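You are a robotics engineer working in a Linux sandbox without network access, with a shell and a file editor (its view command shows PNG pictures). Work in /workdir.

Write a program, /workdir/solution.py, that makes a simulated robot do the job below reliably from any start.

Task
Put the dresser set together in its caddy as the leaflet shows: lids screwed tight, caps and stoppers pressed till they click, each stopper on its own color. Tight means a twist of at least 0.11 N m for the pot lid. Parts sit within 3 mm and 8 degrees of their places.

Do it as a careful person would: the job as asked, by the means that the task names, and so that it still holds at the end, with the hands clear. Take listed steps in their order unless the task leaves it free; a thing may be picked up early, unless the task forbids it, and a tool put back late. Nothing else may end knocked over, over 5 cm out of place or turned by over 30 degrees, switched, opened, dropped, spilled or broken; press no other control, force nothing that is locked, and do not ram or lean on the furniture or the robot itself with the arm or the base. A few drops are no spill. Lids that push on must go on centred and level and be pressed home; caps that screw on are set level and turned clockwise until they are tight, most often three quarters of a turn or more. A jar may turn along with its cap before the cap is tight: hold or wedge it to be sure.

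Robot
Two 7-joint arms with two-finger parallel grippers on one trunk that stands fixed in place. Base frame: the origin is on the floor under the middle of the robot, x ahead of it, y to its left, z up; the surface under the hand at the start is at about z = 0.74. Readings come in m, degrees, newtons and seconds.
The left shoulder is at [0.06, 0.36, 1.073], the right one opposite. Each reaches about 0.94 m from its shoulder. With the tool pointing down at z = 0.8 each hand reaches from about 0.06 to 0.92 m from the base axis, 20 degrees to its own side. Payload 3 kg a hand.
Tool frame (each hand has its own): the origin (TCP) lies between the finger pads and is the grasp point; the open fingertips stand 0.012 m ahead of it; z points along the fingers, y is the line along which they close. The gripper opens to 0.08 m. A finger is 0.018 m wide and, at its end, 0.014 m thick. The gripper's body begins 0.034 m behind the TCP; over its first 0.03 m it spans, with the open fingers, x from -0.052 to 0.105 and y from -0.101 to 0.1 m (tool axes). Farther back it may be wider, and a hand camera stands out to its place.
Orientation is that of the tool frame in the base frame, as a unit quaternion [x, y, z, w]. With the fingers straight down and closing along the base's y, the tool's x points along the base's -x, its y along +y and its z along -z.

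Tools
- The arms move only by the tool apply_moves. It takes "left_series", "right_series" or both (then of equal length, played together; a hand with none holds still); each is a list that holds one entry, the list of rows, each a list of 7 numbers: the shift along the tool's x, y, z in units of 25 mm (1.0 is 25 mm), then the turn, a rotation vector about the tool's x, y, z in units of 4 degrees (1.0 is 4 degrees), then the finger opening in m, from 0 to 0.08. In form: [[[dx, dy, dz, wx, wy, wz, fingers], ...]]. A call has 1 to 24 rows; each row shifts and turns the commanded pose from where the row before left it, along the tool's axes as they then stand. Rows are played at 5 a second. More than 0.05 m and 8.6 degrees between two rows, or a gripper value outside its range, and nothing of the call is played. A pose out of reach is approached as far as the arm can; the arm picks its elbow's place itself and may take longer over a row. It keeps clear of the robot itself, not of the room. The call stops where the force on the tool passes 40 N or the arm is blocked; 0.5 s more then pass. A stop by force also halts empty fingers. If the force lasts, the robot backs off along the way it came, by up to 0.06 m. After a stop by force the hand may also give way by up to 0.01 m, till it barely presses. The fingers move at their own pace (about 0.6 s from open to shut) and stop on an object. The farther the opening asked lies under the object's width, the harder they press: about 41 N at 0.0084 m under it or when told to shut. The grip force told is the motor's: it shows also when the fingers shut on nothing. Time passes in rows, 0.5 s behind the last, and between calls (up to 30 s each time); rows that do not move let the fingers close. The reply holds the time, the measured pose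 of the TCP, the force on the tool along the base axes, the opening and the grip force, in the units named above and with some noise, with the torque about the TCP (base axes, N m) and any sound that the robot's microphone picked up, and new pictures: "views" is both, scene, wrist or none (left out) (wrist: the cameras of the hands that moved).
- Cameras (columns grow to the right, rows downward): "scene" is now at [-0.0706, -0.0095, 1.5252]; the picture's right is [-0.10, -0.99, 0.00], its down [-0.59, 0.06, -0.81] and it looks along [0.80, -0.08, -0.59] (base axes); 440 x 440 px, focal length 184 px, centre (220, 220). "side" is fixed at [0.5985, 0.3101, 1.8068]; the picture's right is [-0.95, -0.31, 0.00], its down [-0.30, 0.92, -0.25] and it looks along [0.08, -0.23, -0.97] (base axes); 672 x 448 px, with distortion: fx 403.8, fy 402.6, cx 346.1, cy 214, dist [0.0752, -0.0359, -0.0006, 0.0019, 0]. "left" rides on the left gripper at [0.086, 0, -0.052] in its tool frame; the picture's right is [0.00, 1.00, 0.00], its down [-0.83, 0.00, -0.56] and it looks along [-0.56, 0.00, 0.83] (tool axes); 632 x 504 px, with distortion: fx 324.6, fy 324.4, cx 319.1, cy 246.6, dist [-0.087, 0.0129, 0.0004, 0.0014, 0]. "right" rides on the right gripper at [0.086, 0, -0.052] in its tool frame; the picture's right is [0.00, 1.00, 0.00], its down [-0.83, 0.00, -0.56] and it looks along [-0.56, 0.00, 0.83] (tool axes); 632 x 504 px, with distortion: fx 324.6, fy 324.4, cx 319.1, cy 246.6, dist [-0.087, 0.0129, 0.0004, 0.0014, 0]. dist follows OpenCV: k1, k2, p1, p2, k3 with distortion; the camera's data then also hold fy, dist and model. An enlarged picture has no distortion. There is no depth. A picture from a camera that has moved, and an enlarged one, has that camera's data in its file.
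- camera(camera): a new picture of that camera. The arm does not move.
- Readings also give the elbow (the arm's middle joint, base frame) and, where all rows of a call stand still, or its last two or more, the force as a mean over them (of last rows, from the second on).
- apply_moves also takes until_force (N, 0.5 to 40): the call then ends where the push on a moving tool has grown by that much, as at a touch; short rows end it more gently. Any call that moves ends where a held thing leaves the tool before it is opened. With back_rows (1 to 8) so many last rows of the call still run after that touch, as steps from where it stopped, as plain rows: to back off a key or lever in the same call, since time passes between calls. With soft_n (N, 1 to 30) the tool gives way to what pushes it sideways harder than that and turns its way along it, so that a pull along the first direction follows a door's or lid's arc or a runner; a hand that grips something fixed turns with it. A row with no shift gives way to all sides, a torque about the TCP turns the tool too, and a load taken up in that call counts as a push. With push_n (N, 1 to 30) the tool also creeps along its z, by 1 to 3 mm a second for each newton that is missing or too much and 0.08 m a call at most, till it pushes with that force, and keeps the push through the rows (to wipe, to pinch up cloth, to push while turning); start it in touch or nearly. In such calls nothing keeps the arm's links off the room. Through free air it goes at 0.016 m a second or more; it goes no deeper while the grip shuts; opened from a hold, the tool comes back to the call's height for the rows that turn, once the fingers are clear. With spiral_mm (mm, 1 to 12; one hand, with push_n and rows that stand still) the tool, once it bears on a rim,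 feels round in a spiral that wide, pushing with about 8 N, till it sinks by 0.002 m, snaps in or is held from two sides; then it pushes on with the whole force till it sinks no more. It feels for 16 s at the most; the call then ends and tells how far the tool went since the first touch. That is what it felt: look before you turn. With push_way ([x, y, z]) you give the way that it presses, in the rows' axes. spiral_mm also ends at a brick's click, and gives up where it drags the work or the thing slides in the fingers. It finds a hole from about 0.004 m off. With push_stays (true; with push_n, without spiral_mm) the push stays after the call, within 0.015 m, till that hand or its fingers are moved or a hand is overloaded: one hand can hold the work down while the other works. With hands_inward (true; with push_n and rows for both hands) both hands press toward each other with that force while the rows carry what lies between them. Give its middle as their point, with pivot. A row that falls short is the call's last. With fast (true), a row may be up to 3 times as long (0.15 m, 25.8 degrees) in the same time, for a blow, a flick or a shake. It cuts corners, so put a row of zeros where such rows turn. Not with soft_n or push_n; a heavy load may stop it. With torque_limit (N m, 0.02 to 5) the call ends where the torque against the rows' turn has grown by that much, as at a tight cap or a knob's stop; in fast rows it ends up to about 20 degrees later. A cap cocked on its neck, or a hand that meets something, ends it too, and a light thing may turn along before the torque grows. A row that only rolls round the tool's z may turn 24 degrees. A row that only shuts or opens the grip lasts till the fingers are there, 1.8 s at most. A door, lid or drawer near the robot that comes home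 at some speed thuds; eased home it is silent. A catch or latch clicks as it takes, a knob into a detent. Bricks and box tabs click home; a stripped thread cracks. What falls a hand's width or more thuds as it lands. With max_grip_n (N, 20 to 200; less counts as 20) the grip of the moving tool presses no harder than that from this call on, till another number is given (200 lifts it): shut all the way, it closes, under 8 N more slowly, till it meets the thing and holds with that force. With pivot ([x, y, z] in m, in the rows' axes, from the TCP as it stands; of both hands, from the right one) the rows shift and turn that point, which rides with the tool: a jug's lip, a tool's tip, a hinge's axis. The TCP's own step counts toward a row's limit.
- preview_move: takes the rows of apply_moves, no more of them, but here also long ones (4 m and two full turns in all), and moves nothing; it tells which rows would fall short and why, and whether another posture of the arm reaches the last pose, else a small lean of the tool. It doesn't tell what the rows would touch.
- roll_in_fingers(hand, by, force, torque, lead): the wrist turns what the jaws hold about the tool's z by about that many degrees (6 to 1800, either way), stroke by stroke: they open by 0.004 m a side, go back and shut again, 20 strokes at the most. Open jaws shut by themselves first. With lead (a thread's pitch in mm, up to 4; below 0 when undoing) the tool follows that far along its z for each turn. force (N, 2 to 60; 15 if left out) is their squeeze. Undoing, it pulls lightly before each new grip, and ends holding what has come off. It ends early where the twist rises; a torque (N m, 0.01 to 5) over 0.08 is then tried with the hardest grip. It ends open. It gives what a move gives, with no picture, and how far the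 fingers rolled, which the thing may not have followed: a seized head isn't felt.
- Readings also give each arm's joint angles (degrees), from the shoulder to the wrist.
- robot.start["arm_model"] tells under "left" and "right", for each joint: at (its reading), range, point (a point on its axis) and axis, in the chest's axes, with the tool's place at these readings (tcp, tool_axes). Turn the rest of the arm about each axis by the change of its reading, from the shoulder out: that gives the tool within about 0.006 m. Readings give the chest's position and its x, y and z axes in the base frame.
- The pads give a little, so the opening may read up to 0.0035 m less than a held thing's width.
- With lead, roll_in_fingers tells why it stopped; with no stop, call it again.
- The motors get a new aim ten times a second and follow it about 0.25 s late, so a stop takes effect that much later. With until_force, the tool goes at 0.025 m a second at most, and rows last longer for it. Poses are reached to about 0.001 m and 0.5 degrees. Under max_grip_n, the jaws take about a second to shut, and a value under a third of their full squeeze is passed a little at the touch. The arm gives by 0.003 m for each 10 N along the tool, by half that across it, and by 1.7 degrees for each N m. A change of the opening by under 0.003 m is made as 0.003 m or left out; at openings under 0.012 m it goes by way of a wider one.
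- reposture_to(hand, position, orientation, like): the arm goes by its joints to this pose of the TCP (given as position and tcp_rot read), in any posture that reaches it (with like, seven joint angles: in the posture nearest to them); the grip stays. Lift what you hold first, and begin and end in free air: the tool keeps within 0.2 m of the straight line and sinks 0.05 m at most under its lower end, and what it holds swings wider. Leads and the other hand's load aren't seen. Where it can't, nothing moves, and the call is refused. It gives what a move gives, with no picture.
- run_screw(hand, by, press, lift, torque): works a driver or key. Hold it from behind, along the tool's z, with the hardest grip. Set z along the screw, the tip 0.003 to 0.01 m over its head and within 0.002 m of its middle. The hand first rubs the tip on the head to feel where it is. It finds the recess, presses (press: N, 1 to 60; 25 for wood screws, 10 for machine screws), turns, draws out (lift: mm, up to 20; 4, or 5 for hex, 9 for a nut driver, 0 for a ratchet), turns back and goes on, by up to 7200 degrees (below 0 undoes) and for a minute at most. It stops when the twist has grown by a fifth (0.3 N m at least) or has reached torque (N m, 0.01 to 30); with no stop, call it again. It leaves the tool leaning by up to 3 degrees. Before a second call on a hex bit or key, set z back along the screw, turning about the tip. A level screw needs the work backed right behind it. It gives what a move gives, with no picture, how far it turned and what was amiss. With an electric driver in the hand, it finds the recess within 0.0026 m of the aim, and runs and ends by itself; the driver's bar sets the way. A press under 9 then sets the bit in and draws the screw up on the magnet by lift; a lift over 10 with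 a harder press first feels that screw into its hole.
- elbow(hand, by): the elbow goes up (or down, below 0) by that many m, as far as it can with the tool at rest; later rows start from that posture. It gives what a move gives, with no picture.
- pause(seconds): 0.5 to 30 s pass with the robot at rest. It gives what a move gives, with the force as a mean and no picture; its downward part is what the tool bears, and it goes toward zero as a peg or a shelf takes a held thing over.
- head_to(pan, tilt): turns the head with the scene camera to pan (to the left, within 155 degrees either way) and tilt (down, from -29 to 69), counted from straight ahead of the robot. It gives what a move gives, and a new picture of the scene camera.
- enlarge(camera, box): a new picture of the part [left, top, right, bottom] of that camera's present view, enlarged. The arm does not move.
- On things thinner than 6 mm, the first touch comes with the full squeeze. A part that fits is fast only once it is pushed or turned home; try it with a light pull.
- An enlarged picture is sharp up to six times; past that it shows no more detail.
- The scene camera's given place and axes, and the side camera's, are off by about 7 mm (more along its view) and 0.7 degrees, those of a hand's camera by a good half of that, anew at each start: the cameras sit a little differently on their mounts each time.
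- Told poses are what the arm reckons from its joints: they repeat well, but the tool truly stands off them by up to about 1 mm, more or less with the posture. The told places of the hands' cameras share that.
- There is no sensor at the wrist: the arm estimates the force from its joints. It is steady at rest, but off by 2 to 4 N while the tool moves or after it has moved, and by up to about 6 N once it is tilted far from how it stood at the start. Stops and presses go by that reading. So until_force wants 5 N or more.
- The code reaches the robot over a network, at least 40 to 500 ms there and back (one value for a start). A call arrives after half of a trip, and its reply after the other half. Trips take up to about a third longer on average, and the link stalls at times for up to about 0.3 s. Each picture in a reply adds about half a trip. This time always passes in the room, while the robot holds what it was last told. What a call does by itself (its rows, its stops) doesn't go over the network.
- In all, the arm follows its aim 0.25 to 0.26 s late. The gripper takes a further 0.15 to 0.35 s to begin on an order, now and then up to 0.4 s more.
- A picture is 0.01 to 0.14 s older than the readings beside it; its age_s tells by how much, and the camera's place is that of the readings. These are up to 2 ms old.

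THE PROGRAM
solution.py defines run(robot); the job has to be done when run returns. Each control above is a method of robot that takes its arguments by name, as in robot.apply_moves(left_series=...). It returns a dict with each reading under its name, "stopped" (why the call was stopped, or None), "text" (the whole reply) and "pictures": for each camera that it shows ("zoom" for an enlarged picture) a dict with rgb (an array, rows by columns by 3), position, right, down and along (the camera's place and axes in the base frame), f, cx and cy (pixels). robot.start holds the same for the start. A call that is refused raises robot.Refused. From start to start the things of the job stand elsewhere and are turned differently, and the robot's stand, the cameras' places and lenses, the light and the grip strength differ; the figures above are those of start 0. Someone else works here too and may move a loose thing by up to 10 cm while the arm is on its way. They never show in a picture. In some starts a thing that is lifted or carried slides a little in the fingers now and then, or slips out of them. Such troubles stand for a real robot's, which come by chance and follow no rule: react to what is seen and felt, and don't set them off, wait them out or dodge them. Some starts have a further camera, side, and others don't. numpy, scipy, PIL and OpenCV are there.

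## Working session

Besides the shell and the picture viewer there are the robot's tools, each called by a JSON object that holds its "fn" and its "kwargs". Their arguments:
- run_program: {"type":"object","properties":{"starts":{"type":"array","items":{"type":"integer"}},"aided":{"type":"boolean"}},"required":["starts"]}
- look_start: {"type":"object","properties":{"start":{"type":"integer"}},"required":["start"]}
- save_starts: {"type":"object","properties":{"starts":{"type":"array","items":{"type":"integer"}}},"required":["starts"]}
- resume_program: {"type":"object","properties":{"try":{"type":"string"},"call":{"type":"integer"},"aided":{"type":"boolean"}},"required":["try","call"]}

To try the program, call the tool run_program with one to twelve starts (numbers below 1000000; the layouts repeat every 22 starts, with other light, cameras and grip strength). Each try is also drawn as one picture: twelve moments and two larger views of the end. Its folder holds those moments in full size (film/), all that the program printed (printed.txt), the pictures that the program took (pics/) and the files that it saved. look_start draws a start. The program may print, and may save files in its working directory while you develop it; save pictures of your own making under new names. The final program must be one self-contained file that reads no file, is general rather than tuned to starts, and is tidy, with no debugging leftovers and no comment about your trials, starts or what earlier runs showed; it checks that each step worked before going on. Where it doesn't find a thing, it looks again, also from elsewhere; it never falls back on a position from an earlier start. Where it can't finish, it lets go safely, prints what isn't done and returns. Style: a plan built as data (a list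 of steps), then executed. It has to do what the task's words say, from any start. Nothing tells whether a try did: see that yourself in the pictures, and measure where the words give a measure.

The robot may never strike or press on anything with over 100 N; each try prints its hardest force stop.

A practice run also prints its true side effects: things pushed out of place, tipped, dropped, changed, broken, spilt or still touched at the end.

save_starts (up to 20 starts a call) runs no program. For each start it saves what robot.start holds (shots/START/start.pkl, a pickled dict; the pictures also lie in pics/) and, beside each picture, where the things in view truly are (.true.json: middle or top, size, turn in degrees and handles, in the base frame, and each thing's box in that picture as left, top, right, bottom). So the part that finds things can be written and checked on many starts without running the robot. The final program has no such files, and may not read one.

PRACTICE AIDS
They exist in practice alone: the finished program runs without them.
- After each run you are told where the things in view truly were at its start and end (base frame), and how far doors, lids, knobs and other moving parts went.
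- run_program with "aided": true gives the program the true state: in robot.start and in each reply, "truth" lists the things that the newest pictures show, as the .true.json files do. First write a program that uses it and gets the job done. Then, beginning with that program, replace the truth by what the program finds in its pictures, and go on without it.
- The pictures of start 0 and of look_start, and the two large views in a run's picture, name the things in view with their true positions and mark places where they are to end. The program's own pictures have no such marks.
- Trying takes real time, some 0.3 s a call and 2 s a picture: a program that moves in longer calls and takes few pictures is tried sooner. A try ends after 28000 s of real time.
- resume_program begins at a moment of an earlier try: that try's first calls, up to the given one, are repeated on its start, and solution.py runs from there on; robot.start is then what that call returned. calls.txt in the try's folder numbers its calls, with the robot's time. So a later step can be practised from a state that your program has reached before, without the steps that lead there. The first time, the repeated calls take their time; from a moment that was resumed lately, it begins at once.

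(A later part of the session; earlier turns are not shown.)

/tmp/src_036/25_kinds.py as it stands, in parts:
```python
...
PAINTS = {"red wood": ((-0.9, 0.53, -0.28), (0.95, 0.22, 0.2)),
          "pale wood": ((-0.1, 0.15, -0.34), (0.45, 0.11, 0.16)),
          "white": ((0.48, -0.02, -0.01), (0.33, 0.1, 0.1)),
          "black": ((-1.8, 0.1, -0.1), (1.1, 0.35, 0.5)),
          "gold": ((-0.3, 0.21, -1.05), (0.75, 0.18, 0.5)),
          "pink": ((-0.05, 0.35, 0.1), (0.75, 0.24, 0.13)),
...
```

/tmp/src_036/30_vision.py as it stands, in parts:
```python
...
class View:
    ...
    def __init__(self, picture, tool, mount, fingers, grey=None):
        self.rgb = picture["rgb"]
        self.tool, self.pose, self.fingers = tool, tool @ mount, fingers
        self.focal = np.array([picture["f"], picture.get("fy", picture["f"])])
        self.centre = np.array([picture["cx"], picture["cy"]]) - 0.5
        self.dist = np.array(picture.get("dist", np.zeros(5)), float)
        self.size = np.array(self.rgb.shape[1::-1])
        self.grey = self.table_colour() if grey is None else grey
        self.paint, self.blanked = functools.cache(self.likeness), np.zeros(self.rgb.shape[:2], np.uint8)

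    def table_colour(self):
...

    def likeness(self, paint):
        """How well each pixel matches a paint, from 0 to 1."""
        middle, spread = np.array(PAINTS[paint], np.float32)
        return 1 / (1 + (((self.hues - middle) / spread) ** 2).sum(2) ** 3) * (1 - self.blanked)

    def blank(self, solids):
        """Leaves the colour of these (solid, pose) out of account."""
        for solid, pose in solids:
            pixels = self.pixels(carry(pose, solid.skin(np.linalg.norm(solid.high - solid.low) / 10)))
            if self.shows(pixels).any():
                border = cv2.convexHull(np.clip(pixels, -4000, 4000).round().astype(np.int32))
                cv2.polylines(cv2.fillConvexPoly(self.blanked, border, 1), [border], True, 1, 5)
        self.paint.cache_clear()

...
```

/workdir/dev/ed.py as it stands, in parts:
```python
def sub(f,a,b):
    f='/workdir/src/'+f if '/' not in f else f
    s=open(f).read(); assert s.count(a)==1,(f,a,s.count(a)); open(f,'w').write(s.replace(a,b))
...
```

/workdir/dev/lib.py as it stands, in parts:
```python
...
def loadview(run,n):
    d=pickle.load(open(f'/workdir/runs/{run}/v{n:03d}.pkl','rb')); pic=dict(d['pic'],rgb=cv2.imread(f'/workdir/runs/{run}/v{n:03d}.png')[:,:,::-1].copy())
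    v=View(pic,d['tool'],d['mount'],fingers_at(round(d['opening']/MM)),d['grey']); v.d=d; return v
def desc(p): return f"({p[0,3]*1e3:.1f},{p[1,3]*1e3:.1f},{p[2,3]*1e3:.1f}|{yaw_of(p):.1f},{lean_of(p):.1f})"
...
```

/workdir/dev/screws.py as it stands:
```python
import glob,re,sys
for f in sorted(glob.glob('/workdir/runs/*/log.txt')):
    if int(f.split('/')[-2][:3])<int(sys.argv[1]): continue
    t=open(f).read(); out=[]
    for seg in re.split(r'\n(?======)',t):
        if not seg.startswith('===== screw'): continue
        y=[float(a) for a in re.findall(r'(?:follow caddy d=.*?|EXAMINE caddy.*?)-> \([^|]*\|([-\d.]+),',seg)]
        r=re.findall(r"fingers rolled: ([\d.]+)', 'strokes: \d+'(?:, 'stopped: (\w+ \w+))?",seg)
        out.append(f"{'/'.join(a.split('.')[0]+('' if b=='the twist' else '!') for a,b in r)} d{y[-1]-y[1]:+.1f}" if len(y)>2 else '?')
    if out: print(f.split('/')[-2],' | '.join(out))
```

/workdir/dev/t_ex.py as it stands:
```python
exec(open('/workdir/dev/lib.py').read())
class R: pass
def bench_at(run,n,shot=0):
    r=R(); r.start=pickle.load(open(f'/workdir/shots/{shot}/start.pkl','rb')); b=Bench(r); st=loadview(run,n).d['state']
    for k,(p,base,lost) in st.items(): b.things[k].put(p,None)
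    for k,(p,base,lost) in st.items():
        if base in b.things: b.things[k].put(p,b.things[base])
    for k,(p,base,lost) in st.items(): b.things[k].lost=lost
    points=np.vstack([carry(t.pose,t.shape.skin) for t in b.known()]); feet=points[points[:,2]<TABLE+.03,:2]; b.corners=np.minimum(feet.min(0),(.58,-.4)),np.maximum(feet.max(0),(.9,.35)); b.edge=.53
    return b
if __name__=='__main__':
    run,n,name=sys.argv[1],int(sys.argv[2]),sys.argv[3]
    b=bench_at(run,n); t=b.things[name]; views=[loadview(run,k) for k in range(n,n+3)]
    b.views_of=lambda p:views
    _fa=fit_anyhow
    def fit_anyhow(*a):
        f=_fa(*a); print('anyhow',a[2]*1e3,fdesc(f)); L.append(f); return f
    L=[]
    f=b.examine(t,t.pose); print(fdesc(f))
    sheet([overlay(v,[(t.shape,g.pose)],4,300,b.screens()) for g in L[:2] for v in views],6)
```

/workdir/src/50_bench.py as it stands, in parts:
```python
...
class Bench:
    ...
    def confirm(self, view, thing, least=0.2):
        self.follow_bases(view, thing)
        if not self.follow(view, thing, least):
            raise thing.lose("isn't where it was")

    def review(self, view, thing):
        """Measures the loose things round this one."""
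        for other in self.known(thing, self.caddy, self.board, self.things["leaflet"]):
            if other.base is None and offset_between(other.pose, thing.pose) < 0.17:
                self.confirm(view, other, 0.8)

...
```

{"fn": "run_program", "kwargs": {"starts": [66,67,68,69,70,71,72,73,74,75,76,77]}}

```text
start 66: the program ran to its end; ended at 760 s after 310 calls; force stops 1, the hardest at 40 N; side effects: none; picture: runs/037_start66/film.png
truly, at the start (base frame, m): dresser caddy middle [0.76, 0.01, 0.764], turned -116.0 degrees; scent bottle middle [0.871, 0.319, 0.775], turned -114.0 degrees; scent bottle middle [0.944, 0.306, 0.775], turned -93.0 degrees; scent bottle middle [0.796, 0.233, 0.775], turned -78.0 degrees; cream pot middle [0.604, 0.209, 0.76], turned -81.0 degrees; open lipstick middle [0.748, -0.301, 0.773], turned -117.0 degrees; cream pot middle [0.694, 0.342, 0.76], turned -74.0 degrees; open lipstick middle [0.728, -0.341, 0.773], turned -117.0 degrees; bottle stopper middle [0.642, -0.378, 0.765], turned -117.0 degrees; bottle stopper middle [0.687, -0.289, 0.765], turned -117.0 degrees; bottle stopper middle [0.665, -0.333, 0.765], turned -117.0 degrees; pot lid middle [0.743, -0.19, 0.748], turned -62.0 degrees; lipstick cap middle [0.709, -0.38, 0.763], turned -117.0 degrees; pot lid middle [0.859, -0.305, 0.748], turned -85.0 degrees; lipstick cap middle [0.689, -0.419, 0.763], turned -117.0 degrees; stopper board middle [0.692, -0.347, 0.748], turned -117.0 degrees
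truly, at the end (base frame, m): dresser caddy middle [0.76, 0.01, 0.764], turned -116.0 degrees; scent bottle middle [0.827, 0.072, 0.783], turned -116.0 degrees; scent bottle middle [0.789, -0.004, 0.783], turned -73.0 degrees; scent bottle middle [0.753, -0.08, 0.783], turned -116.0 degrees; cream pot middle [0.687, -0.057, 0.768], turned -114.0 degrees; open lipstick middle [0.738, 0.046, 0.777], turned -25.0 degrees; cream pot middle [0.768, 0.109, 0.768], turned -116.0 degrees; open lipstick middle [0.718, 0.006, 0.777], turned 94.0 degrees; bottle stopper middle [0.827, 0.072, 0.828], turned -71.0 degrees; bottle stopper middle [0.789, -0.004, 0.828], turned -41.0 degrees; bottle stopper middle [0.753, -0.08, 0.828], turned -100.0 degrees; pot lid middle [0.687, -0.057, 0.787], turned 125.0 degrees; lipstick cap middle [0.738, 0.046, 0.795], turned -55.0 degrees; pot lid middle [0.768, 0.109, 0.787], turned 158.0 degrees; lipstick cap middle [0.718, 0.006, 0.795], turned -86.0 degrees; stopper board middle [0.692, -0.347, 0.748], turned -117.0 degrees

start 67: the program ran to its end; ended at 889 s after 336 calls; force stops 0; side effects: none; picture: runs/037_start67/film.png
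truly, at the start (base frame, m): dresser caddy middle [0.814, -0.038, 0.764], turned -91.0 degrees; scent bottle middle [0.765, 0.32, 0.775], turned -106.0 degrees; scent bottle middle [0.763, 0.418, 0.775], turned -83.0 degrees; scent bottle middle [0.795, 0.21, 0.775], turned -127.0 degrees; cream pot middle [0.609, 0.201, 0.76], turned -123.0 degrees; open lipstick middle [0.738, -0.272, 0.773], turned -109.0 degrees; cream pot middle [0.58, 0.28, 0.76], turned -97.0 degrees; open lipstick middle [0.724, -0.314, 0.773], turned -109.0 degrees; bottle stopper middle [0.644, -0.363, 0.765], turned -109.0 degrees; bottle stopper middle [0.676, -0.268, 0.765], turned -109.0 degrees; bottle stopper middle [0.66, -0.315, 0.765], turned -109.0 degrees; pot lid middle [0.818, -0.235, 0.748], turned -103.0 degrees; lipstick cap middle [0.71, -0.355, 0.763], turned -109.0 degrees; pot lid middle [0.833, -0.31, 0.748], turned -107.0 degrees; lipstick cap middle [0.696, -0.397, 0.763], turned -109.0 degrees; stopper board middle [0.689, -0.325, 0.748], turned -109.0 degrees
truly, at the end (base frame, m): dresser caddy middle [0.799, -0.043, 0.764], turned -100.0 degrees; scent bottle middle [0.847, 0.036, 0.783], turned 171.0 degrees; scent bottle middle [0.833, -0.048, 0.783], turned -107.0 degrees; scent bottle middle [0.819, -0.131, 0.783], turned -100.0 degrees; cream pot middle [0.749, -0.127, 0.768], turned -100.0 degrees; open lipstick middle [0.768, -0.014, 0.777], turned 5.0 degrees; cream pot middle [0.779, 0.054, 0.768], turned 81.0 degrees; open lipstick middle [0.761, -0.058, 0.777], turned 140.0 degrees; bottle stopper middle [0.847, 0.036, 0.828], turned -24.0 degrees; bottle stopper middle [0.833, -0.048, 0.828], turned -54.0 degrees; bottle stopper middle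 [0.819, -0.131, 0.828], turned -56.0 degrees; pot lid middle [0.749, -0.127, 0.787], turned 83.0 degrees; lipstick cap middle [0.768, -0.014, 0.795], turned -88.0 degrees; pot lid middle [0.779, 0.054, 0.787], turned 109.0 degrees; lipstick cap middle [0.761, -0.058, 0.795], turned 21.0 degrees; stopper board middle [0.689, -0.325, 0.748], turned -108.0 degrees

start 68: the program ran to its end; ended at 791 s after 288 calls; force stops 0; side effects: none; picture: runs/037_start68/film.png
truly, at the start (base frame, m): dresser caddy middle [0.749, -0.018, 0.764], turned -99.0 degrees; scent bottle middle [0.864, 0.18, 0.775], turned -109.0 degrees; scent bottle middle [0.895, 0.34, 0.775], turned -70.0 degrees; scent bottle middle [0.792, 0.214, 0.775], turned -61.0 degrees; cream pot middle [0.724, 0.226, 0.76], turned -107.0 degrees; open lipstick middle [0.674, -0.248, 0.773], turned -81.0 degrees; cream pot middle [0.743, 0.36, 0.76], turned -75.0 degrees; open lipstick middle [0.681, -0.292, 0.773], turned -81.0 degrees; bottle stopper middle [0.633, -0.372, 0.765], turned -81.0 degrees; bottle stopper middle [0.617, -0.273, 0.765], turned -81.0 degrees; bottle stopper middle [0.625, -0.323, 0.765], turned -81.0 degrees; pot lid middle [0.811, -0.275, 0.748], turned -87.0 degrees; lipstick cap middle [0.688, -0.335, 0.763], turned -81.0 degrees; pot lid middle [0.79, -0.373, 0.748], turned -124.0 degrees; lipstick cap middle [0.695, -0.379, 0.763], turned -81.0 degrees; stopper board middle [0.655, -0.318, 0.748], turned -81.0 degrees
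truly, at the end (base frame, m): dresser caddy middle [0.749, -0.018, 0.764], turned -99.0 degrees; scent bottle middle [0.796, 0.061, 0.783], turned -99.0 degrees; scent bottle middle [0.782, -0.024, 0.783], turned -110.0 degrees; scent bottle middle [0.768, -0.107, 0.783], turned -99.0 degrees; cream pot middle [0.698, -0.103, 0.768], turned -99.0 degrees; open lipstick middle [0.718, 0.009, 0.777], turned -114.0 degrees; cream pot middle [0.729, 0.078, 0.768], turned -100.0 degrees; open lipstick middle [0.711, -0.034, 0.777], turned -85.0 degrees; bottle stopper middle [0.796, 0.061, 0.828], turned 0.0 degrees; bottle stopper middle [0.782, -0.024, 0.828], turned 19.0 degrees; bottle stopper middle [0.768, -0.107, 0.828], turned -71.0 degrees; pot lid middle [0.729, 0.078, 0.787], turned 127.0 degrees; lipstick cap middle [0.718, 0.009, 0.795], turned 5.0 degrees; pot lid middle [0.698, -0.103, 0.787], turned 77.0 degrees; lipstick cap middle [0.711, -0.034, 0.795], turned -17.0 degrees; stopper board middle [0.655, -0.318, 0.748], turned -81.0 degrees

start 69: the program ran to its end; ended at 1094 s after 377 calls; force stops 0; side effects: none; picture: runs/037_start69/film.png
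truly, at the start (base frame, m): dresser caddy middle [0.807, -0.029, 0.764], turned -85.0 degrees; scent bottle middle [0.836, 0.256, 0.775], turned -58.0 degrees; scent bottle middle [0.763, 0.419, 0.775], turned -93.0 degrees; scent bottle middle [0.744, 0.226, 0.775], turned -97.0 degrees; cream pot middle [0.631, 0.159, 0.76], turned -94.0 degrees; open lipstick middle [0.726, -0.258, 0.773], turned -97.0 degrees; cream pot middle [0.668, 0.299, 0.76], turned -99.0 degrees; open lipstick middle [0.72, -0.301, 0.773], turned -97.0 degrees; bottle stopper middle [0.651, -0.365, 0.765], turned -97.0 degrees; bottle stopper middle [0.664, -0.266, 0.765], turned -97.0 degrees; bottle stopper middle [0.658, -0.315, 0.765], turned -97.0 degrees; pot lid middle [0.838, -0.273, 0.748], turned -113.0 degrees; lipstick cap middle [0.715, -0.345, 0.763], turned -97.0 degrees; pot lid middle [0.917, -0.236, 0.748], turned -88.0 degrees; lipstick cap middle [0.709, -0.388, 0.763], turned -97.0 degrees; stopper board middle [0.688, -0.319, 0.748], turned -97.0 degrees
truly, at the end (base frame, m): dresser caddy middle [0.807, -0.029, 0.764], turned -85.0 degrees; scent bottle middle [0.833, 0.058, 0.783], turned -85.0 degrees; scent bottle middle [0.84, -0.026, 0.783], turned -178.0 degrees; scent bottle middle [0.847, -0.112, 0.783], turned -85.0 degrees; cream pot middle [0.763, 0.059, 0.768], turned -85.0 degrees; open lipstick middle [0.77, -0.01, 0.777], turned 49.0 degrees; cream pot middle [0.779, -0.124, 0.768], turned -175.0 degrees; open lipstick middle [0.773, -0.054, 0.777], turned 102.0 degrees; bottle stopper middle [0.833, 0.058, 0.828], turned 3.0 degrees; bottle stopper middle [0.84, -0.026, 0.828], turned -26.0 degrees; bottle stopper middle [0.847, -0.112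, 0.828], turned 34.0 degrees; pot lid middle [0.779, -0.124, 0.787], turned 79.0 degrees; lipstick cap middle [0.77, -0.01, 0.795], turned 19.0 degrees; pot lid middle [0.763, 0.059, 0.787], turned 58.0 degrees; lipstick cap middle [0.773, -0.054, 0.795], turned -55.0 degrees; stopper board middle [0.687, -0.319, 0.748], turned -98.0 degrees

start 70: the program did not end by itself; ended at 126 s after 41 calls; force stops 0; side effects: none; picture: runs/037_start70/film.png
truly, at the start (base frame, m): dresser caddy middle [0.732, -0.02, 0.764], turned -110.0 degrees; scent bottle middle [0.78, 0.278, 0.775], turned -82.0 degrees; scent bottle middle [0.936, 0.279, 0.775], turned -92.0 degrees; scent bottle middle [0.914, 0.165, 0.775], turned -128.0 degrees; cream pot middle [0.696, 0.178, 0.76], turned -109.0 degrees; open lipstick middle [0.653, -0.266, 0.773], turned -72.0 degrees; cream pot middle [0.604, 0.305, 0.76], turned -68.0 degrees; open lipstick middle [0.667, -0.307, 0.773], turned -72.0 degrees; bottle stopper middle [0.633, -0.395, 0.765], turned -72.0 degrees; bottle stopper middle [0.601, -0.3, 0.765], turned -72.0 degrees; bottle stopper middle [0.617, -0.347, 0.765], turned -72.0 degrees; pot lid middle [0.893, -0.242, 0.748], turned -72.0 degrees; lipstick cap middle [0.681, -0.349, 0.763], turned -72.0 degrees; pot lid middle [0.813, -0.251, 0.748], turned -77.0 degrees; lipstick cap middle [0.695, -0.391, 0.763], turned -72.0 degrees; stopper board middle [0.645, -0.338, 0.748], turned -72.0 degrees
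truly, at the end (base frame, m): dresser caddy middle [0.732, -0.019, 0.764], turned -110.0 degrees; scent bottle middle [0.78, 0.278, 0.775], turned -82.0 degrees; scent bottle middle [0.936, 0.279, 0.775], turned -92.0 degrees; scent bottle middle [0.914, 0.165, 0.775], turned -128.0 degrees; cream pot middle [0.73, 0.079, 0.768], turned -110.0 degrees; open lipstick middle [0.653, -0.266, 0.773], turned -72.0 degrees; cream pot middle [0.604, 0.305, 0.76], turned -68.0 degrees; open lipstick middle [0.667, -0.307, 0.773], turned -72.0 degrees; bottle stopper middle [0.633, -0.395, 0.765], turned -72.0 degrees; bottle stopper middle [0.601, -0.3, 0.765], turned -72.0 degrees; bottle stopper middle [0.617, -0.347, 0.765], turned -72.0 degrees; pot lid middle [0.893, -0.242, 0.748], turned -72.0 degrees; lipstick cap middle [0.681, -0.349, 0.763], turned -72.0 degrees; pot lid middle [0.813, -0.251, 0.748], turned -77.0 degrees; lipstick cap middle [0.695, -0.391, 0.763], turned -72.0 degrees; stopper board middle [0.645, -0.338, 0.748], turned -72.0 degrees

start 71: the program ran to its end; ended at 827 s after 329 calls; force stops 0; side effects: none; picture: runs/037_start71/film.png
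truly, at the start (base frame, m): dresser caddy middle [0.775, 0.019, 0.764], turned -79.0 degrees; scent bottle middle [0.805, 0.328, 0.775], turned -53.0 degrees; scent bottle middle [0.902, 0.369, 0.775], turned -74.0 degrees; scent bottle middle [0.807, 0.211, 0.775], turned -98.0 degrees; cream pot middle [0.64, 0.23, 0.76], turned -92.0 degrees; open lipstick middle [0.698, -0.229, 0.773], turned -98.0 degrees; cream pot middle [0.571, 0.323, 0.76], turned -92.0 degrees; open lipstick middle [0.691, -0.272, 0.773], turned -98.0 degrees; bottle stopper middle [0.622, -0.335, 0.765], turned -98.0 degrees; bottle stopper middle [0.636, -0.236, 0.765], turned -98.0 degrees; bottle stopper middle [0.629, -0.286, 0.765], turned -98.0 degrees; pot lid middle [0.799, -0.216, 0.748], turned -60.0 degrees; lipstick cap middle [0.685, -0.316, 0.763], turned -98.0 degrees; pot lid middle [0.85, -0.315, 0.748], turned -97.0 degrees; lipstick cap middle [0.679, -0.359, 0.763], turned -98.0 degrees; stopper board middle [0.658, -0.29, 0.748], turned -98.0 degrees
truly, at the end (base frame, m): dresser caddy middle [0.776, 0.019, 0.764], turned -79.0 degrees; scent bottle middle [0.792, 0.108, 0.783], turned -79.0 degrees; scent bottle middle [0.809, 0.026, 0.783], turned -78.0 degrees; scent bottle middle [0.824, -0.058, 0.783], turned -79.0 degrees; cream pot middle [0.723, 0.102, 0.768], turned -79.0 degrees; open lipstick middle [0.736, 0.033, 0.777], turned 11.0 degrees; cream pot middle [0.758, -0.078, 0.768], turned -167.0 degrees; open lipstick middle [0.745, -0.01, 0.777], turned 147.0 degrees; bottle stopper middle [0.792, 0.108, 0.828], turned 12.0 degrees; bottle stopper middle [0.809, 0.026, 0.828], turned -79.0 degrees; bottle stopper middle [0.824, -0.058, 0.828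], turned 40.0 degrees; pot lid middle [0.758, -0.078, 0.787], turned 134.0 degrees; lipstick cap middle [0.736, 0.033, 0.795], turned 11.0 degrees; pot lid middle [0.723, 0.102, 0.787], turned 109.0 degrees; lipstick cap middle [0.745, -0.01, 0.795], turned -34.0 degrees; stopper board middle [0.658, -0.29, 0.748], turned -98.0 degrees

start 72: the program ran to its end; ended at 913 s after 308 calls; force stops 0; side effects: none; picture: runs/037_start72/film.png
truly, at the start (base frame, m): dresser caddy middle [0.737, -0.034, 0.764], turned -65.0 degrees; scent bottle middle [0.755, 0.232, 0.775], turned -111.0 degrees; scent bottle middle [0.758, 0.297, 0.775], turned -94.0 degrees; scent bottle middle [0.837, 0.19, 0.775], turned -127.0 degrees; cream pot middle [0.583, 0.182, 0.76], turned -104.0 degrees; open lipstick middle [0.642, -0.267, 0.773], turned -66.0 degrees; cream pot middle [0.666, 0.375, 0.76], turned -76.0 degrees; open lipstick middle [0.659, -0.307, 0.773], turned -66.0 degrees; bottle stopper middle [0.633, -0.397, 0.765], turned -66.0 degrees; bottle stopper middle [0.593, -0.305, 0.765], turned -66.0 degrees; bottle stopper middle [0.613, -0.351, 0.765], turned -66.0 degrees; pot lid middle [0.869, -0.259, 0.748], turned -113.0 degrees; lipstick cap middle [0.677, -0.347, 0.763], turned -66.0 degrees; pot lid middle [0.812, -0.351, 0.748], turned -101.0 degrees; lipstick cap middle [0.695, -0.388, 0.763], turned -66.0 degrees; stopper board middle [0.641, -0.339, 0.748], turned -66.0 degrees
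truly, at the end (base frame, m): dresser caddy middle [0.737, -0.034, 0.764], turned -65.0 degrees; scent bottle middle [0.732, 0.057, 0.783], turned -155.0 degrees; scent bottle middle [0.767, -0.019, 0.783], turned 156.0 degrees; scent bottle middle [0.803, -0.096, 0.783], turned -65.0 degrees; cream pot middle [0.744, -0.132, 0.768], turned -155.0 degrees; open lipstick middle [0.696, -0.03, 0.777], turned -79.0 degrees; cream pot middle [0.666, 0.034, 0.768], turned -65.0 degrees; open lipstick middle [0.714, -0.069, 0.777], turned -52.0 degrees; bottle stopper middle [0.732, 0.057, 0.828], turned -6.0 degrees; bottle stopper middle [0.767, -0.019, 0.828], turned -20.0 degrees; bottle stopper middle [0.803, -0.096, 0.828], turned -5.0 degrees; pot lid middle [0.744, -0.132, 0.787], turned 122.0 degrees; lipstick cap middle [0.696, -0.03, 0.795], turned 10.0 degrees; pot lid middle [0.666, 0.034, 0.787], turned 104.0 degrees; lipstick cap middle [0.714, -0.069, 0.795], turned 69.0 degrees; stopper board middle [0.641, -0.339, 0.748], turned -66.0 degrees

start 73: the program ran to its end; ended at 760 s after 318 calls; force stops 0; side effects: none; picture: runs/037_start73/film.png
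truly, at the start (base frame, m): dresser caddy middle [0.742, -0.017, 0.764], turned -74.0 degrees; scent bottle middle [0.755, 0.302, 0.775], turned -118.0 degrees; scent bottle middle [0.753, 0.379, 0.775], turned -100.0 degrees; scent bottle middle [0.782, 0.214, 0.775], turned -75.0 degrees; cream pot middle [0.666, 0.184, 0.76], turned -115.0 degrees; open lipstick middle [0.686, -0.23, 0.773], turned -74.0 degrees; cream pot middle [0.658, 0.266, 0.76], turned -127.0 degrees; open lipstick middle [0.698, -0.272, 0.773], turned -74.0 degrees; bottle stopper middle [0.66, -0.358, 0.765], turned -74.0 degrees; bottle stopper middle [0.633, -0.262, 0.765], turned -74.0 degrees; bottle stopper middle [0.646, -0.31, 0.765], turned -74.0 degrees; pot lid middle [0.933, -0.249, 0.748], turned -62.0 degrees; lipstick cap middle [0.71, -0.314, 0.763], turned -74.0 degrees; pot lid middle [0.817, -0.303, 0.748], turned -56.0 degrees; lipstick cap middle [0.722, -0.357, 0.763], turned -74.0 degrees; stopper board middle [0.675, -0.301, 0.748], turned -74.0 degrees
truly, at the end (base frame, m): dresser caddy middle [0.743, -0.017, 0.764], turned -74.0 degrees; scent bottle middle [0.751, 0.073, 0.783], turned -164.0 degrees; scent bottle middle [0.775, -0.007, 0.783], turned 171.0 degrees; scent bottle middle [0.797, -0.089, 0.783], turned -74.0 degrees; cream pot middle [0.682, 0.061, 0.768], turned -162.0 degrees; open lipstick middle [0.702, -0.006, 0.777], turned -89.0 degrees; cream pot middle [0.734, -0.115, 0.768], turned -164.0 degrees; open lipstick middle [0.715, -0.048, 0.777], turned -59.0 degrees; bottle stopper middle [0.751, 0.073, 0.828], turned 47.0 degrees; bottle stopper middle [0.775, -0.007, 0.828], turned -118.0 degrees; bottle stopper middle [0.797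, -0.089, 0.828], turned -15.0 degrees; pot lid middle [0.682, 0.061, 0.787], turned 90.0 degrees; lipstick cap middle [0.702, -0.006, 0.795], turned -30.0 degrees; pot lid middle [0.734, -0.115, 0.787], turned 139.0 degrees; lipstick cap middle [0.715, -0.048, 0.795], turned -44.0 degrees; stopper board middle [0.675, -0.301, 0.748], turned -74.0 degrees

start 74: the program ran to its end; ended at 834 s after 334 calls; force stops 0; side effects: none; picture: runs/037_start74/film.png
truly, at the start (base frame, m): dresser caddy middle [0.777, 0.008, 0.764], turned -95.0 degrees; scent bottle middle [0.898, 0.276, 0.775], turned -109.0 degrees; scent bottle middle [0.756, 0.342, 0.775], turned -106.0 degrees; scent bottle middle [0.749, 0.242, 0.775], turned -67.0 degrees; cream pot middle [0.614, 0.15, 0.76], turned -71.0 degrees; open lipstick middle [0.721, -0.247, 0.773], turned -116.0 degrees; cream pot middle [0.623, 0.35, 0.76], turned -56.0 degrees; open lipstick middle [0.701, -0.287, 0.773], turned -116.0 degrees; bottle stopper middle [0.616, -0.326, 0.765], turned -116.0 degrees; bottle stopper middle [0.66, -0.236, 0.765], turned -116.0 degrees; bottle stopper middle [0.638, -0.281, 0.765], turned -116.0 degrees; pot lid middle [0.799, -0.244, 0.748], turned -122.0 degrees; lipstick cap middle [0.682, -0.327, 0.763], turned -116.0 degrees; pot lid middle [0.842, -0.362, 0.748], turned -84.0 degrees; lipstick cap middle [0.663, -0.366, 0.763], turned -116.0 degrees; stopper board middle [0.665, -0.294, 0.748], turned -116.0 degrees
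truly, at the end (base frame, m): dresser caddy middle [0.777, 0.009, 0.764], turned -95.0 degrees; scent bottle middle [0.818, 0.091, 0.783], turned -95.0 degrees; scent bottle middle [0.811, 0.005, 0.783], turned 174.0 degrees; scent bottle middle [0.804, -0.078, 0.783], turned -95.0 degrees; cream pot middle [0.749, 0.103, 0.768], turned -93.0 degrees; open lipstick middle [0.744, 0.033, 0.777], turned -5.0 degrees; cream pot middle [0.734, -0.08, 0.768], turned 85.0 degrees; open lipstick middle [0.74, -0.01, 0.777], turned 114.0 degrees; bottle stopper middle [0.818, 0.091, 0.828], turned -81.0 degrees; bottle stopper middle [0.811, 0.005, 0.828], turned -50.0 degrees; bottle stopper middle [0.804, -0.078, 0.828], turned -51.0 degrees; pot lid middle [0.734, -0.08, 0.787], turned 68.0 degrees; lipstick cap middle [0.744, 0.033, 0.795], turned 101.0 degrees; pot lid middle [0.749, 0.103, 0.787], turned 153.0 degrees; lipstick cap middle [0.74, -0.01, 0.795], turned -35.0 degrees; stopper board middle [0.665, -0.294, 0.748], turned -116.0 degrees

start 75: the program ran to its end; ended at 827 s after 325 calls; force stops 0; side effects: none; picture: runs/037_start75/film.png
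truly, at the start (base frame, m): dresser caddy middle [0.78, -0.025, 0.764], turned -72.0 degrees; scent bottle middle [0.837, 0.175, 0.775], turned -114.0 degrees; scent bottle middle [0.885, 0.297, 0.775], turned -61.0 degrees; scent bottle middle [0.913, 0.218, 0.775], turned -55.0 degrees; cream pot middle [0.71, 0.231, 0.76], turned -87.0 degrees; open lipstick middle [0.702, -0.267, 0.773], turned -107.0 degrees; cream pot middle [0.64, 0.226, 0.76], turned -90.0 degrees; open lipstick middle [0.689, -0.309, 0.773], turned -107.0 degrees; bottle stopper middle [0.611, -0.36, 0.765], turned -107.0 degrees; bottle stopper middle [0.64, -0.265, 0.765], turned -107.0 degrees; bottle stopper middle [0.625, -0.313, 0.765], turned -107.0 degrees; pot lid middle [0.802, -0.243, 0.748], turned -106.0 degrees; lipstick cap middle [0.676, -0.351, 0.763], turned -107.0 degrees; pot lid middle [0.79, -0.381, 0.748], turned -117.0 degrees; lipstick cap middle [0.663, -0.393, 0.763], turned -107.0 degrees; stopper board middle [0.654, -0.321, 0.748], turned -107.0 degrees
truly, at the end (base frame, m): dresser caddy middle [0.78, -0.025, 0.764], turned -72.0 degrees; scent bottle middle [0.785, 0.065, 0.783], turned -72.0 degrees; scent bottle middle [0.812, -0.015, 0.783], turned -88.0 degrees; scent bottle middle [0.838, -0.095, 0.783], turned 108.0 degrees; cream pot middle [0.775, -0.124, 0.768], turned -71.0 degrees; open lipstick middle [0.74, -0.015, 0.777], turned -87.0 degrees; cream pot middle [0.718, 0.052, 0.768], turned -72.0 degrees; open lipstick middle [0.753, -0.057, 0.777], turned -149.0 degrees; bottle stopper middle [0.785, 0.065, 0.828], turned -12.0 degrees; bottle stopper middle [0.812, -0.015, 0.828], turned 120.0 degrees; bottle stopper middle [0.838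, -0.095, 0.828], turned 47.0 degrees; pot lid middle [0.718, 0.052, 0.787], turned 92.0 degrees; lipstick cap middle [0.74, -0.015, 0.795], turned 3.0 degrees; pot lid middle [0.775, -0.124, 0.787], turned 83.0 degrees; lipstick cap middle [0.753, -0.057, 0.795], turned -42.0 degrees; stopper board middle [0.654, -0.321, 0.748], turned -107.0 degrees

start 76: the program ran to its end; ended at 879 s after 315 calls; force stops 0; side effects: none; picture: runs/037_start76/film.png
truly, at the start (base frame, m): dresser caddy middle [0.757, -0.006, 0.764], turned -108.0 degrees; scent bottle middle [0.817, 0.302, 0.775], turned -66.0 degrees; scent bottle middle [0.761, 0.418, 0.775], turned -85.0 degrees; scent bottle middle [0.745, 0.214, 0.775], turned -100.0 degrees; cream pot middle [0.656, 0.202, 0.76], turned -75.0 degrees; open lipstick middle [0.682, -0.239, 0.773], turned -59.0 degrees; cream pot middle [0.603, 0.304, 0.76], turned -101.0 degrees; open lipstick middle [0.705, -0.276, 0.773], turned -59.0 degrees; bottle stopper middle [0.69, -0.369, 0.765], turned -59.0 degrees; bottle stopper middle [0.639, -0.283, 0.765], turned -59.0 degrees; bottle stopper middle [0.664, -0.326, 0.765], turned -59.0 degrees; pot lid middle [0.862, -0.204, 0.748], turned -75.0 degrees; lipstick cap middle [0.727, -0.314, 0.763], turned -59.0 degrees; pot lid middle [0.871, -0.333, 0.748], turned -128.0 degrees; lipstick cap middle [0.75, -0.352, 0.763], turned -59.0 degrees; stopper board middle [0.69, -0.311, 0.748], turned -59.0 degrees
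truly, at the end (base frame, m): dresser caddy middle [0.757, -0.006, 0.764], turned -108.0 degrees; scent bottle middle [0.815, 0.065, 0.783], turned -108.0 degrees; scent bottle middle [0.789, -0.016, 0.783], turned -74.0 degrees; scent bottle middle [0.762, -0.097, 0.783], turned -109.0 degrees; cream pot middle [0.751, 0.093, 0.768], turned -108.0 degrees; open lipstick middle [0.73, 0.026, 0.777], turned -33.0 degrees; cream pot middle [0.694, -0.082, 0.768], turned 72.0 degrees; open lipstick middle [0.717, -0.015, 0.777], turned -62.0 degrees; bottle stopper middle [0.815, 0.065, 0.828], turned 27.0 degrees; bottle stopper middle [0.789, -0.016, 0.828], turned 12.0 degrees; bottle stopper middle [0.762, -0.097, 0.828], turned -48.0 degrees; pot lid middle [0.751, 0.093, 0.787], turned 132.0 degrees; lipstick cap middle [0.73, 0.026, 0.795], turned -33.0 degrees; pot lid middle [0.694, -0.082, 0.787], turned 35.0 degrees; lipstick cap middle [0.717, -0.015, 0.795], turned -33.0 degrees; stopper board middle [0.691, -0.31, 0.748], turned -59.0 degrees

start 77: the program ran to its end; ended at 835 s after 317 calls; force stops 0; side effects: none; picture: runs/037_start77/film.png
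truly, at the start (base frame, m): dresser caddy middle [0.773, -0.048, 0.764], turned -84.0 degrees; scent bottle middle [0.782, 0.296, 0.775], turned -59.0 degrees; scent bottle middle [0.745, 0.402, 0.775], turned -79.0 degrees; scent bottle middle [0.888, 0.234, 0.775], turned -88.0 degrees; cream pot middle [0.71, 0.264, 0.76], turned -94.0 degrees; open lipstick middle [0.634, -0.178, 0.773], turned -90.0 degrees; cream pot middle [0.612, 0.225, 0.76], turned -99.0 degrees; open lipstick middle [0.634, -0.222, 0.773], turned -90.0 degrees; bottle stopper middle [0.575, -0.294, 0.765], turned -90.0 degrees; bottle stopper middle [0.574, -0.194, 0.765], turned -90.0 degrees; bottle stopper middle [0.574, -0.244, 0.765], turned -90.0 degrees; pot lid middle [0.817, -0.267, 0.748], turned -110.0 degrees; lipstick cap middle [0.635, -0.266, 0.763], turned -90.0 degrees; pot lid middle [0.752, -0.354, 0.748], turned -74.0 degrees; lipstick cap middle [0.635, -0.31, 0.763], turned -90.0 degrees; stopper board middle [0.604, -0.244, 0.748], turned -90.0 degrees
truly, at the end (base frame, m): dresser caddy middle [0.773, -0.048, 0.764], turned -84.0 degrees; scent bottle middle [0.797, 0.04, 0.783], turned -84.0 degrees; scent bottle middle [0.806, -0.043, 0.783], turned 166.0 degrees; scent bottle middle [0.815, -0.128, 0.783], turned -84.0 degrees; cream pot middle [0.747, -0.143, 0.768], turned -84.0 degrees; open lipstick middle [0.734, -0.029, 0.777], turned -97.0 degrees; cream pot middle [0.726, 0.039, 0.768], turned -83.0 degrees; open lipstick middle [0.74, -0.073, 0.777], turned -69.0 degrees; bottle stopper middle [0.797, 0.04, 0.828], turned -40.0 degrees; bottle stopper middle [0.806, -0.043, 0.828], turned 22.0 degrees; bottle stopper middle [0.815, -0.128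, 0.828], turned 6.0 degrees; pot lid middle [0.726, 0.039, 0.787], turned 92.0 degrees; lipstick cap middle [0.734, -0.029, 0.795], turned 7.0 degrees; pot lid middle [0.747, -0.143, 0.787], turned 128.0 degrees; lipstick cap middle [0.74, -0.073, 0.795], turned -39.0 degrees; stopper board middle [0.604, -0.244, 0.748], turned -90.0 degrees
```

```bash
cd /workdir; cat runs/037_start70/printed.txt; tail -22 runs/037_start70/log.txt | cut -c1-260; tail -3 runs/037_start70/calls.txt; ls -la --time-style=full-iso runs/037_start70 | tail -8; grep MISHAP runs/037_start*/log.txt; python dev/screws.py 037; grep TURNED runs/037_start*/log.txt | awk '{print $1,$3}' | sed 's/runs.037_start//;s/.log.txt://' | tr '\n' ';'
```

```text
    [33] t=110.2 left (729.4,77.9,796.2|159.0,179.8) F[-0.3  0.5 -1. ] T[-0.8 -0.2  1. ]e-1 g43.8/19.6 j7 18.8 el [ 36.6   32.1  118.11] []
    [34] t=111.2 left (729.5,77.9,796.1|159.0,179.8) F[-0.3  0.6 -0.9] T[-0.6 -0.1  1.1]e-1 g43.8/18.9 j7 18.8 el [ 36.6   32.1  118.11] []
    view 20 left call 34 t=111.2 tool (729.5,77.9,796.1|159.0,179.8)
      held d=[-0.03 -0.1  -0.22] rot=[0.   0.44 0.1 ] -> (729.3,77.8,768.2|-20.7,0.4) seen 0.87 edges 0.98 paint 0.27 
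      follow caddy d=[-0.11  0.   -0.3 ] -> (731.8,-20.9,739.8|-110.3,0.0) seen 0.40 edges 0.94 paint 0.79
    [35] t=112.7 left (730.7,78.3,795.3|159.6,179.5) F[ 1.9  1.  -1.3] T[-1.   2.2  0.5]e-1 g43.8/19.6 j7 19.7 el [ 36.6   31.98 118.1 ] []
    [36] t=113.8 left (730.7,78.2,795.5|159.5,179.4) F[ 1.9  1.1 -1.3] T[-0.9  2.4  0.3]e-1 g43.8/19.4 j7 19.7 el [ 36.6   31.98 118.1 ] []
    view 21 left call 36 t=113.8 tool (730.7,78.2,795.5|159.5,179.5)
      held d=[-0.04 -0.11 -0.21] rot=[0.02 0.45 0.11] -> (730.8,78.3,767.6|-20.3,0.4) seen 0.87 edges 0.97 paint 0.44 
      follow caddy d=[-0.03  0.07  0.03] -> (731.8,-20.8,739.8|-110.4,0.0) seen 0.39 edges 0.94 paint 0.76
    [37] t=117.6 left (729.2,78.1,776.0|159.5,179.5) F[ 0.2 -0.3 -0.2] T[-0.2  1.6  0.5]e-1 g43.8/19.1 j7 20.5 el [ 36.98  32.3  116.9 ] ['stopped in row 12 (left hand): UF']
  LOWERED left pot d=[-0.9   0.02  0.32] F=[ 0.2 -0.3 -0.2] touch
    [38] t=119.4 left (729.2,78.0,776.1|159.5,179.5) F[ 0.1 -0.3  0.1] T[-0.2  1.5  0.3]e-1 g51.8/0.0 j7 20.5 el [ 36.98  32.3  116.9 ] []
    [39] t=121.1 left (729.0,78.5,830.7|159.5,179.5) F[ 0.6  1.  -2.1] T[-0.3  1.1  0.6]e-1 g51.8/0.1 j7 19.6 el [ 35.89  32.7  120.  ] []
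    [40] t=122.2 left (729.3,78.2,831.2|159.5,179.5) F[ 0.2  0.4 -2.1] T[0.3 0.9 0.4]e-1 g51.8/0.1 j7 19.6 el [ 35.89  32.7  120.  ] []
    view 22 left call 40 t=122.2 tool (729.3,78.2,831.2|159.5,179.5)
      follow caddy d=[-0.34  0.22  0.29] -> (731.5,-20.6,740.1|-110.4,0.0) seen 0.66 edges 0.99 paint 0.76
  HEIGHT left pot (-91.6,-36.1,7.6|90.1,0.0) seen 0.84 edges 0.88 paint 0.65
===== set right pot [40] t=122.2
  ROUTE right pot left cost 5.7 h 28 w 44.0 pick (602.5,304.2,768.0|-158.3,180.0) place (665.7,-94.3,776.1|159.6,180.0) goal (665.7,-94.3,748.1|-20.4,0.0) last True 0.0s
    [41] t=125.2 left (603.0,304.8,874.5|-158.2,179.8) F[ 0.1  0.6 -1. ] T[-0.7  0.6  0.8]e-1 g51.8/0.1 j7 40.9 el [ 23.61  40.29 134.4 ] []
    view 23 left call 41 t=125.2 tool (603.0,304.8,874.5|-158.3,179.9)
39 121.1 s apply_moves
40 122.2 s apply_moves
41 125.2 s apply_moves
-rw-r--r--   1 agent agent   4033 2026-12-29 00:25:50.429567116 +0000 v020.pkl
-rw-r--r--   1 agent agent 441447 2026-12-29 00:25:50.427783049 +0000 v020.png
-rw-r--r--   1 agent agent   4033 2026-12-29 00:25:53.801099592 +0000 v021.pkl
-rw-r--r--   1 agent agent 443019 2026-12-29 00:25:53.795783153 +0000 v021.png
-rw-r--r--   1 agent agent   4033 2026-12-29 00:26:02.531101197 +0000 v022.pkl
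-rw-r--r--   1 agent agent 449817 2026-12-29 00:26:02.527783423 +0000 v022.png
-rw-r--r--   1 agent agent   4033 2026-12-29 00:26:07.991783592 +0000 v023.pkl
-rw-r--r--   1 agent agent 446288 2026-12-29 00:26:07.955783591 +0000 v023.png
runs/037_start69/log.txt:  MISHAP [70] v31 the left lid slipped out of the fingers
runs/037_start69/log.txt:  MISHAP [110] v46 the right lid isn't where it was
runs/037_start69/log.txt:  MISHAP [267] v103 the pink stopper stuck on its way down
runs/037_start69/log.txt:  MISHAP [276] v105 the pink stopper stuck on its way down
037_start66 507/2/2 d+0.0 | 497/10/2 d-0.2
037_start67 503/14/2 d-9.0 | 514/9/1 d-0.2
037_start68 482/9/2 d+0.1 | 505/9/1 d-0.1
037_start69 508/9/1 d+0.0 | 504/10/2 d-0.1
037_start71 483/9/6 d+0.0 | 499/9/2 d-0.1
037_start72 520/9/2 d+0.1 | 498/10/2 d-0.1
037_start73 502/9/2 d+0.0 | 494/9/1 d-0.1
037_start74 493/10/2 d-0.2 | 495/10/1 d-0.1
037_start75 492/9/6 d-0.1 | 484/9/2 d-0.1
037_start76 493/14/2 d-0.1 | 497/14/2 d+0.0
037_start77 493/10/1 d+0.1 | 504/10/2 d-0.1
66 0.25;66 0.00;66 0.00;66 0.00;67 0.25;67 9.00;67 0.00;67 0.00;68 0.50;68 0.25;68 0.00;68 0.00;69 0.00;69 0.25;69 0.00;69 0.00;71 0.50;71 0.00;71 0.00;71 0.25;72 0.25;72 0.00;72 0.00;72 0.00;73 0.50;73 0.00;73 0.00;73 0.25;74 0.25;74 0.00;74 0.00;74 0.00;75 0.25;75 0.25;75 0.25;75 0.00;76 0.00;76 0.00;76 0.50;76 0.25;77 0.25;77 0.25;77 0.25;77 0.25;
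```

```bash
cd /workdir; for s in 66 67 68 69 70 71 72; do ls -la --time-style=full-iso runs/037_start$s/{v001.png,log.txt,film.png,printed.txt,calls.txt} | awk '{print $9,$7}' | cut -c1-48 | tr '\n' ' '; echo; done; free -m; nproc; dmesg 2>/dev/null | tail -5; cat /sys/fs/cgroup/memory.max /sys/fs/cgroup/memory.events 2>/dev/null; df -h /workdir /tmp | tail -2; du -sh runs
cat > dev/t_70.py <<'EOF'
exec(open('/workdir/dev/t_ex.py').read().split("if __name__")[0])
import resource
b=bench_at('037_start70',23); t=b.things['right pot']; v=loadview('037_start70',23)
t0=time.time(); b.confirm(v,t); print(desc(t.pose)); b.review(v,t); print('ok',time.time()-t0,resource.getrusage(resource.RUSAGE_SELF).ru_maxrss/1e3)
EOF
python dev/t_70.py
```

```text
runs/037_start66/calls.txt 00:00:00.000000000 runs/037_start66/film.png 00:00:00.000000000 runs/037_start66/log.txt 00:38:31.603806584 runs/037_start66/printed.txt 00:24:00.089901520 runs/037_start66/v001.png 00:24:04.487779774 
runs/037_start67/calls.txt 00:00:00.000000000 runs/037_start67/film.png 00:00:00.000000000 runs/037_start67/log.txt 00:40:25.119810094 runs/037_start67/printed.txt 00:24:24.401883153 runs/037_start67/v001.png 00:24:29.463780546 
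runs/037_start68/calls.txt 00:00:00.000000000 runs/037_start68/film.png 00:00:00.000000000 runs/037_start68/log.txt 00:38:55.415807320 runs/037_start68/printed.txt 00:24:26.519780455 runs/037_start68/v001.png 00:24:31.167780599 
runs/037_start69/calls.txt 00:00:00.000000000 runs/037_start69/film.png 00:00:00.000000000 runs/037_start69/log.txt 00:44:02.927816828 runs/037_start69/printed.txt 00:24:23.756220791 runs/037_start69/v001.png 00:24:28.647780521 
runs/037_start70/calls.txt 00:00:00.000000000 runs/037_start70/film.png 00:00:00.000000000 runs/037_start70/log.txt 00:26:07.995783593 runs/037_start70/printed.txt 00:23:59.119666750 runs/037_start70/v001.png 00:24:03.579779746 
runs/037_start71/calls.txt 00:00:00.000000000 runs/037_start71/film.png 00:00:00.000000000 runs/037_start71/log.txt 00:39:36.283808584 runs/037_start71/printed.txt 00:24:25.550024535 runs/037_start71/v001.png 00:24:29.351780543 
runs/037_start72/calls.txt 00:00:00.000000000 runs/037_start72/film.png 00:00:00.000000000 runs/037_start72/log.txt 00:40:29.723810236 runs/037_start72/printed.txt 00:23:35.459196284 runs/037_start72/v001.png 00:23:39.819779011 
               total        used        free      shared  buff/cache   available
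Mem:            3984         376        3069          13         787        3608
Swap:              0           0           0
2
/dev/vda        252G   11G   71G  13% /
/dev/vda        252G   11G   71G  13% /
8.8G	runs
(603.7,304.6,740.0|21.9,0.0)
ok 0.11638402938842773 127.412
```

```bash
cd /workdir; cat > /tmp/e.py <<'EOF'
exec(open('/workdir/dev/ed.py').read())
sub('30_vision.py','''        self.paint, self.blanked = functools.cache(self.likeness), np.zeros(self.rgb.shape[:2], np.uint8)
''','''        self.likeness, self.blanked = {}, np.zeros(self.rgb.shape[:2], np.uint8)
''')
sub('30_vision.py','''    def likeness(self, paint):
        """How well each pixel matches a paint, from 0 to 1."""
        middle, spread = np.array(PAINTS[paint], np.float32)
        return 1 / (1 + (((self.hues - middle) / spread) ** 2).sum(2) ** 3) * (1 - self.blanked)
''','''    def paint(self, name):
        """How well each pixel matches a paint, from 0 to 1."""
        if name not in self.likeness:
            middle, spread = np.array(PAINTS[name], np.float32)
            self.likeness[name] = (1 - self.blanked) / (1 + (((self.hues - middle) / spread) ** 2).sum(2) ** 3)
        return self.likeness[name]
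''')
sub('30_vision.py','self.paint.cache_clear()','self.likeness.clear()')
EOF
python /tmp/e.py; python dev/t_mem.py; cat src/20_shapes.py | sed -n 108,160p
```

```text
base 95.568
find                         peak     27 MB kept     0 MB rss 107 0.7s
find                         peak     27 MB kept     0 MB rss 107 0.3s
find                         peak     27 MB kept     0 MB rss 111 0.9s
find                         peak     27 MB kept     0 MB rss 107 0.2s
find                         peak     42 MB kept     0 MB rss 111 2.7s
find                         peak     87 MB kept     0 MB rss 134 0.6s
find                         peak     70 MB kept     0 MB rss 107 0.4s
find                         peak     66 MB kept     0 MB rss 107 0.5s
leaflet                      peak     20 MB kept     0 MB rss 127 0.4s
leads                        peak    243 MB kept     0 MB rss 122 3.9s
examine                      peak    123 MB kept     0 MB rss 178 15.1s
route                        peak      9 MB kept     4 MB rss 180 3.9s
makeshift                    peak     35 MB kept    21 MB rss 194 5.6s
drag                         peak      3 MB kept     0 MB rss 194 3.9s
20 194.464
30 194.464
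40 194.464
50 194.464
60 194.464
70 194.464
80 194.464
90 194.464
max 361.16


class Shape:
    """Solids that make up one thing; core is the middle of the first."""

    def __init__(self, *solids):
        self.solids = solids
        self.low = np.min([s.low for s in solids], 0)
        self.high = np.max([s.high for s in solids], 0)
        self.middle, self.height = (self.low + self.high) / 2, self.high[2]
        self.size = float(np.linalg.norm(self.high - self.low))
        self.core = (solids[0].low + solids[0].high) / 2

    def distance(self, points):
        return np.min([s.distance(points) for s in self.solids], 0)

    def skin(self):
        return np.vstack([s.skin(max(5 * MM, self.size / 40)) for s in self.solids])

    def heart(self):
        """Points well inside the first solid, where the thing's colour must show."""
        body = self.solids[0]
        points = self.core + (body.high - body.low) * grid(*[np.linspace(-0.38, 0.38, 5)] * 3)
        return points[body.distance(points) < -1.2 * MM]

    def hides(self, points, eye, margin):
        """Which points (own frame) this shape, grown by margin, hides from the eye."""
        hidden, ray = np.zeros(len(points), bool), eye - points
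        ray = np.where(np.abs(ray) < 1e-9, 1e-9, ray)
        for solid in self.solids:
            ends = np.stack([(solid.low - margin - points) / ray, (solid.high + margin - points) / ray])
            enter, leave = np.maximum(ends.min(0).max(1), 0), np.minimum(ends.max(0).min(1), 1)
            met = np.flatnonzero((enter < leave) & ~hidden)
            if len(met):
                along = enter[met, None] + (leave - enter)[met, None] * spaced(12, 1)
                probes = points[met, None] + along[..., None] * ray[met, None]
                hidden[met] = (solid.distance(probes) < margin).any(1)
        return hidden

    def outline(self, eye, spacing):
        pieces = [piece for s in self.solids for piece in s.outline(eye, spacing)]
        points, tangents = (np.vstack(part) for part in zip(*pieces))
        shown = ~self.hides(points, eye, -0.08 * MM)
        return points[shown], tangents[shown]


def lowest(shape, pose):
    return (shape.skin @ pose[2, :3]).min() + pose[2, 3]
```

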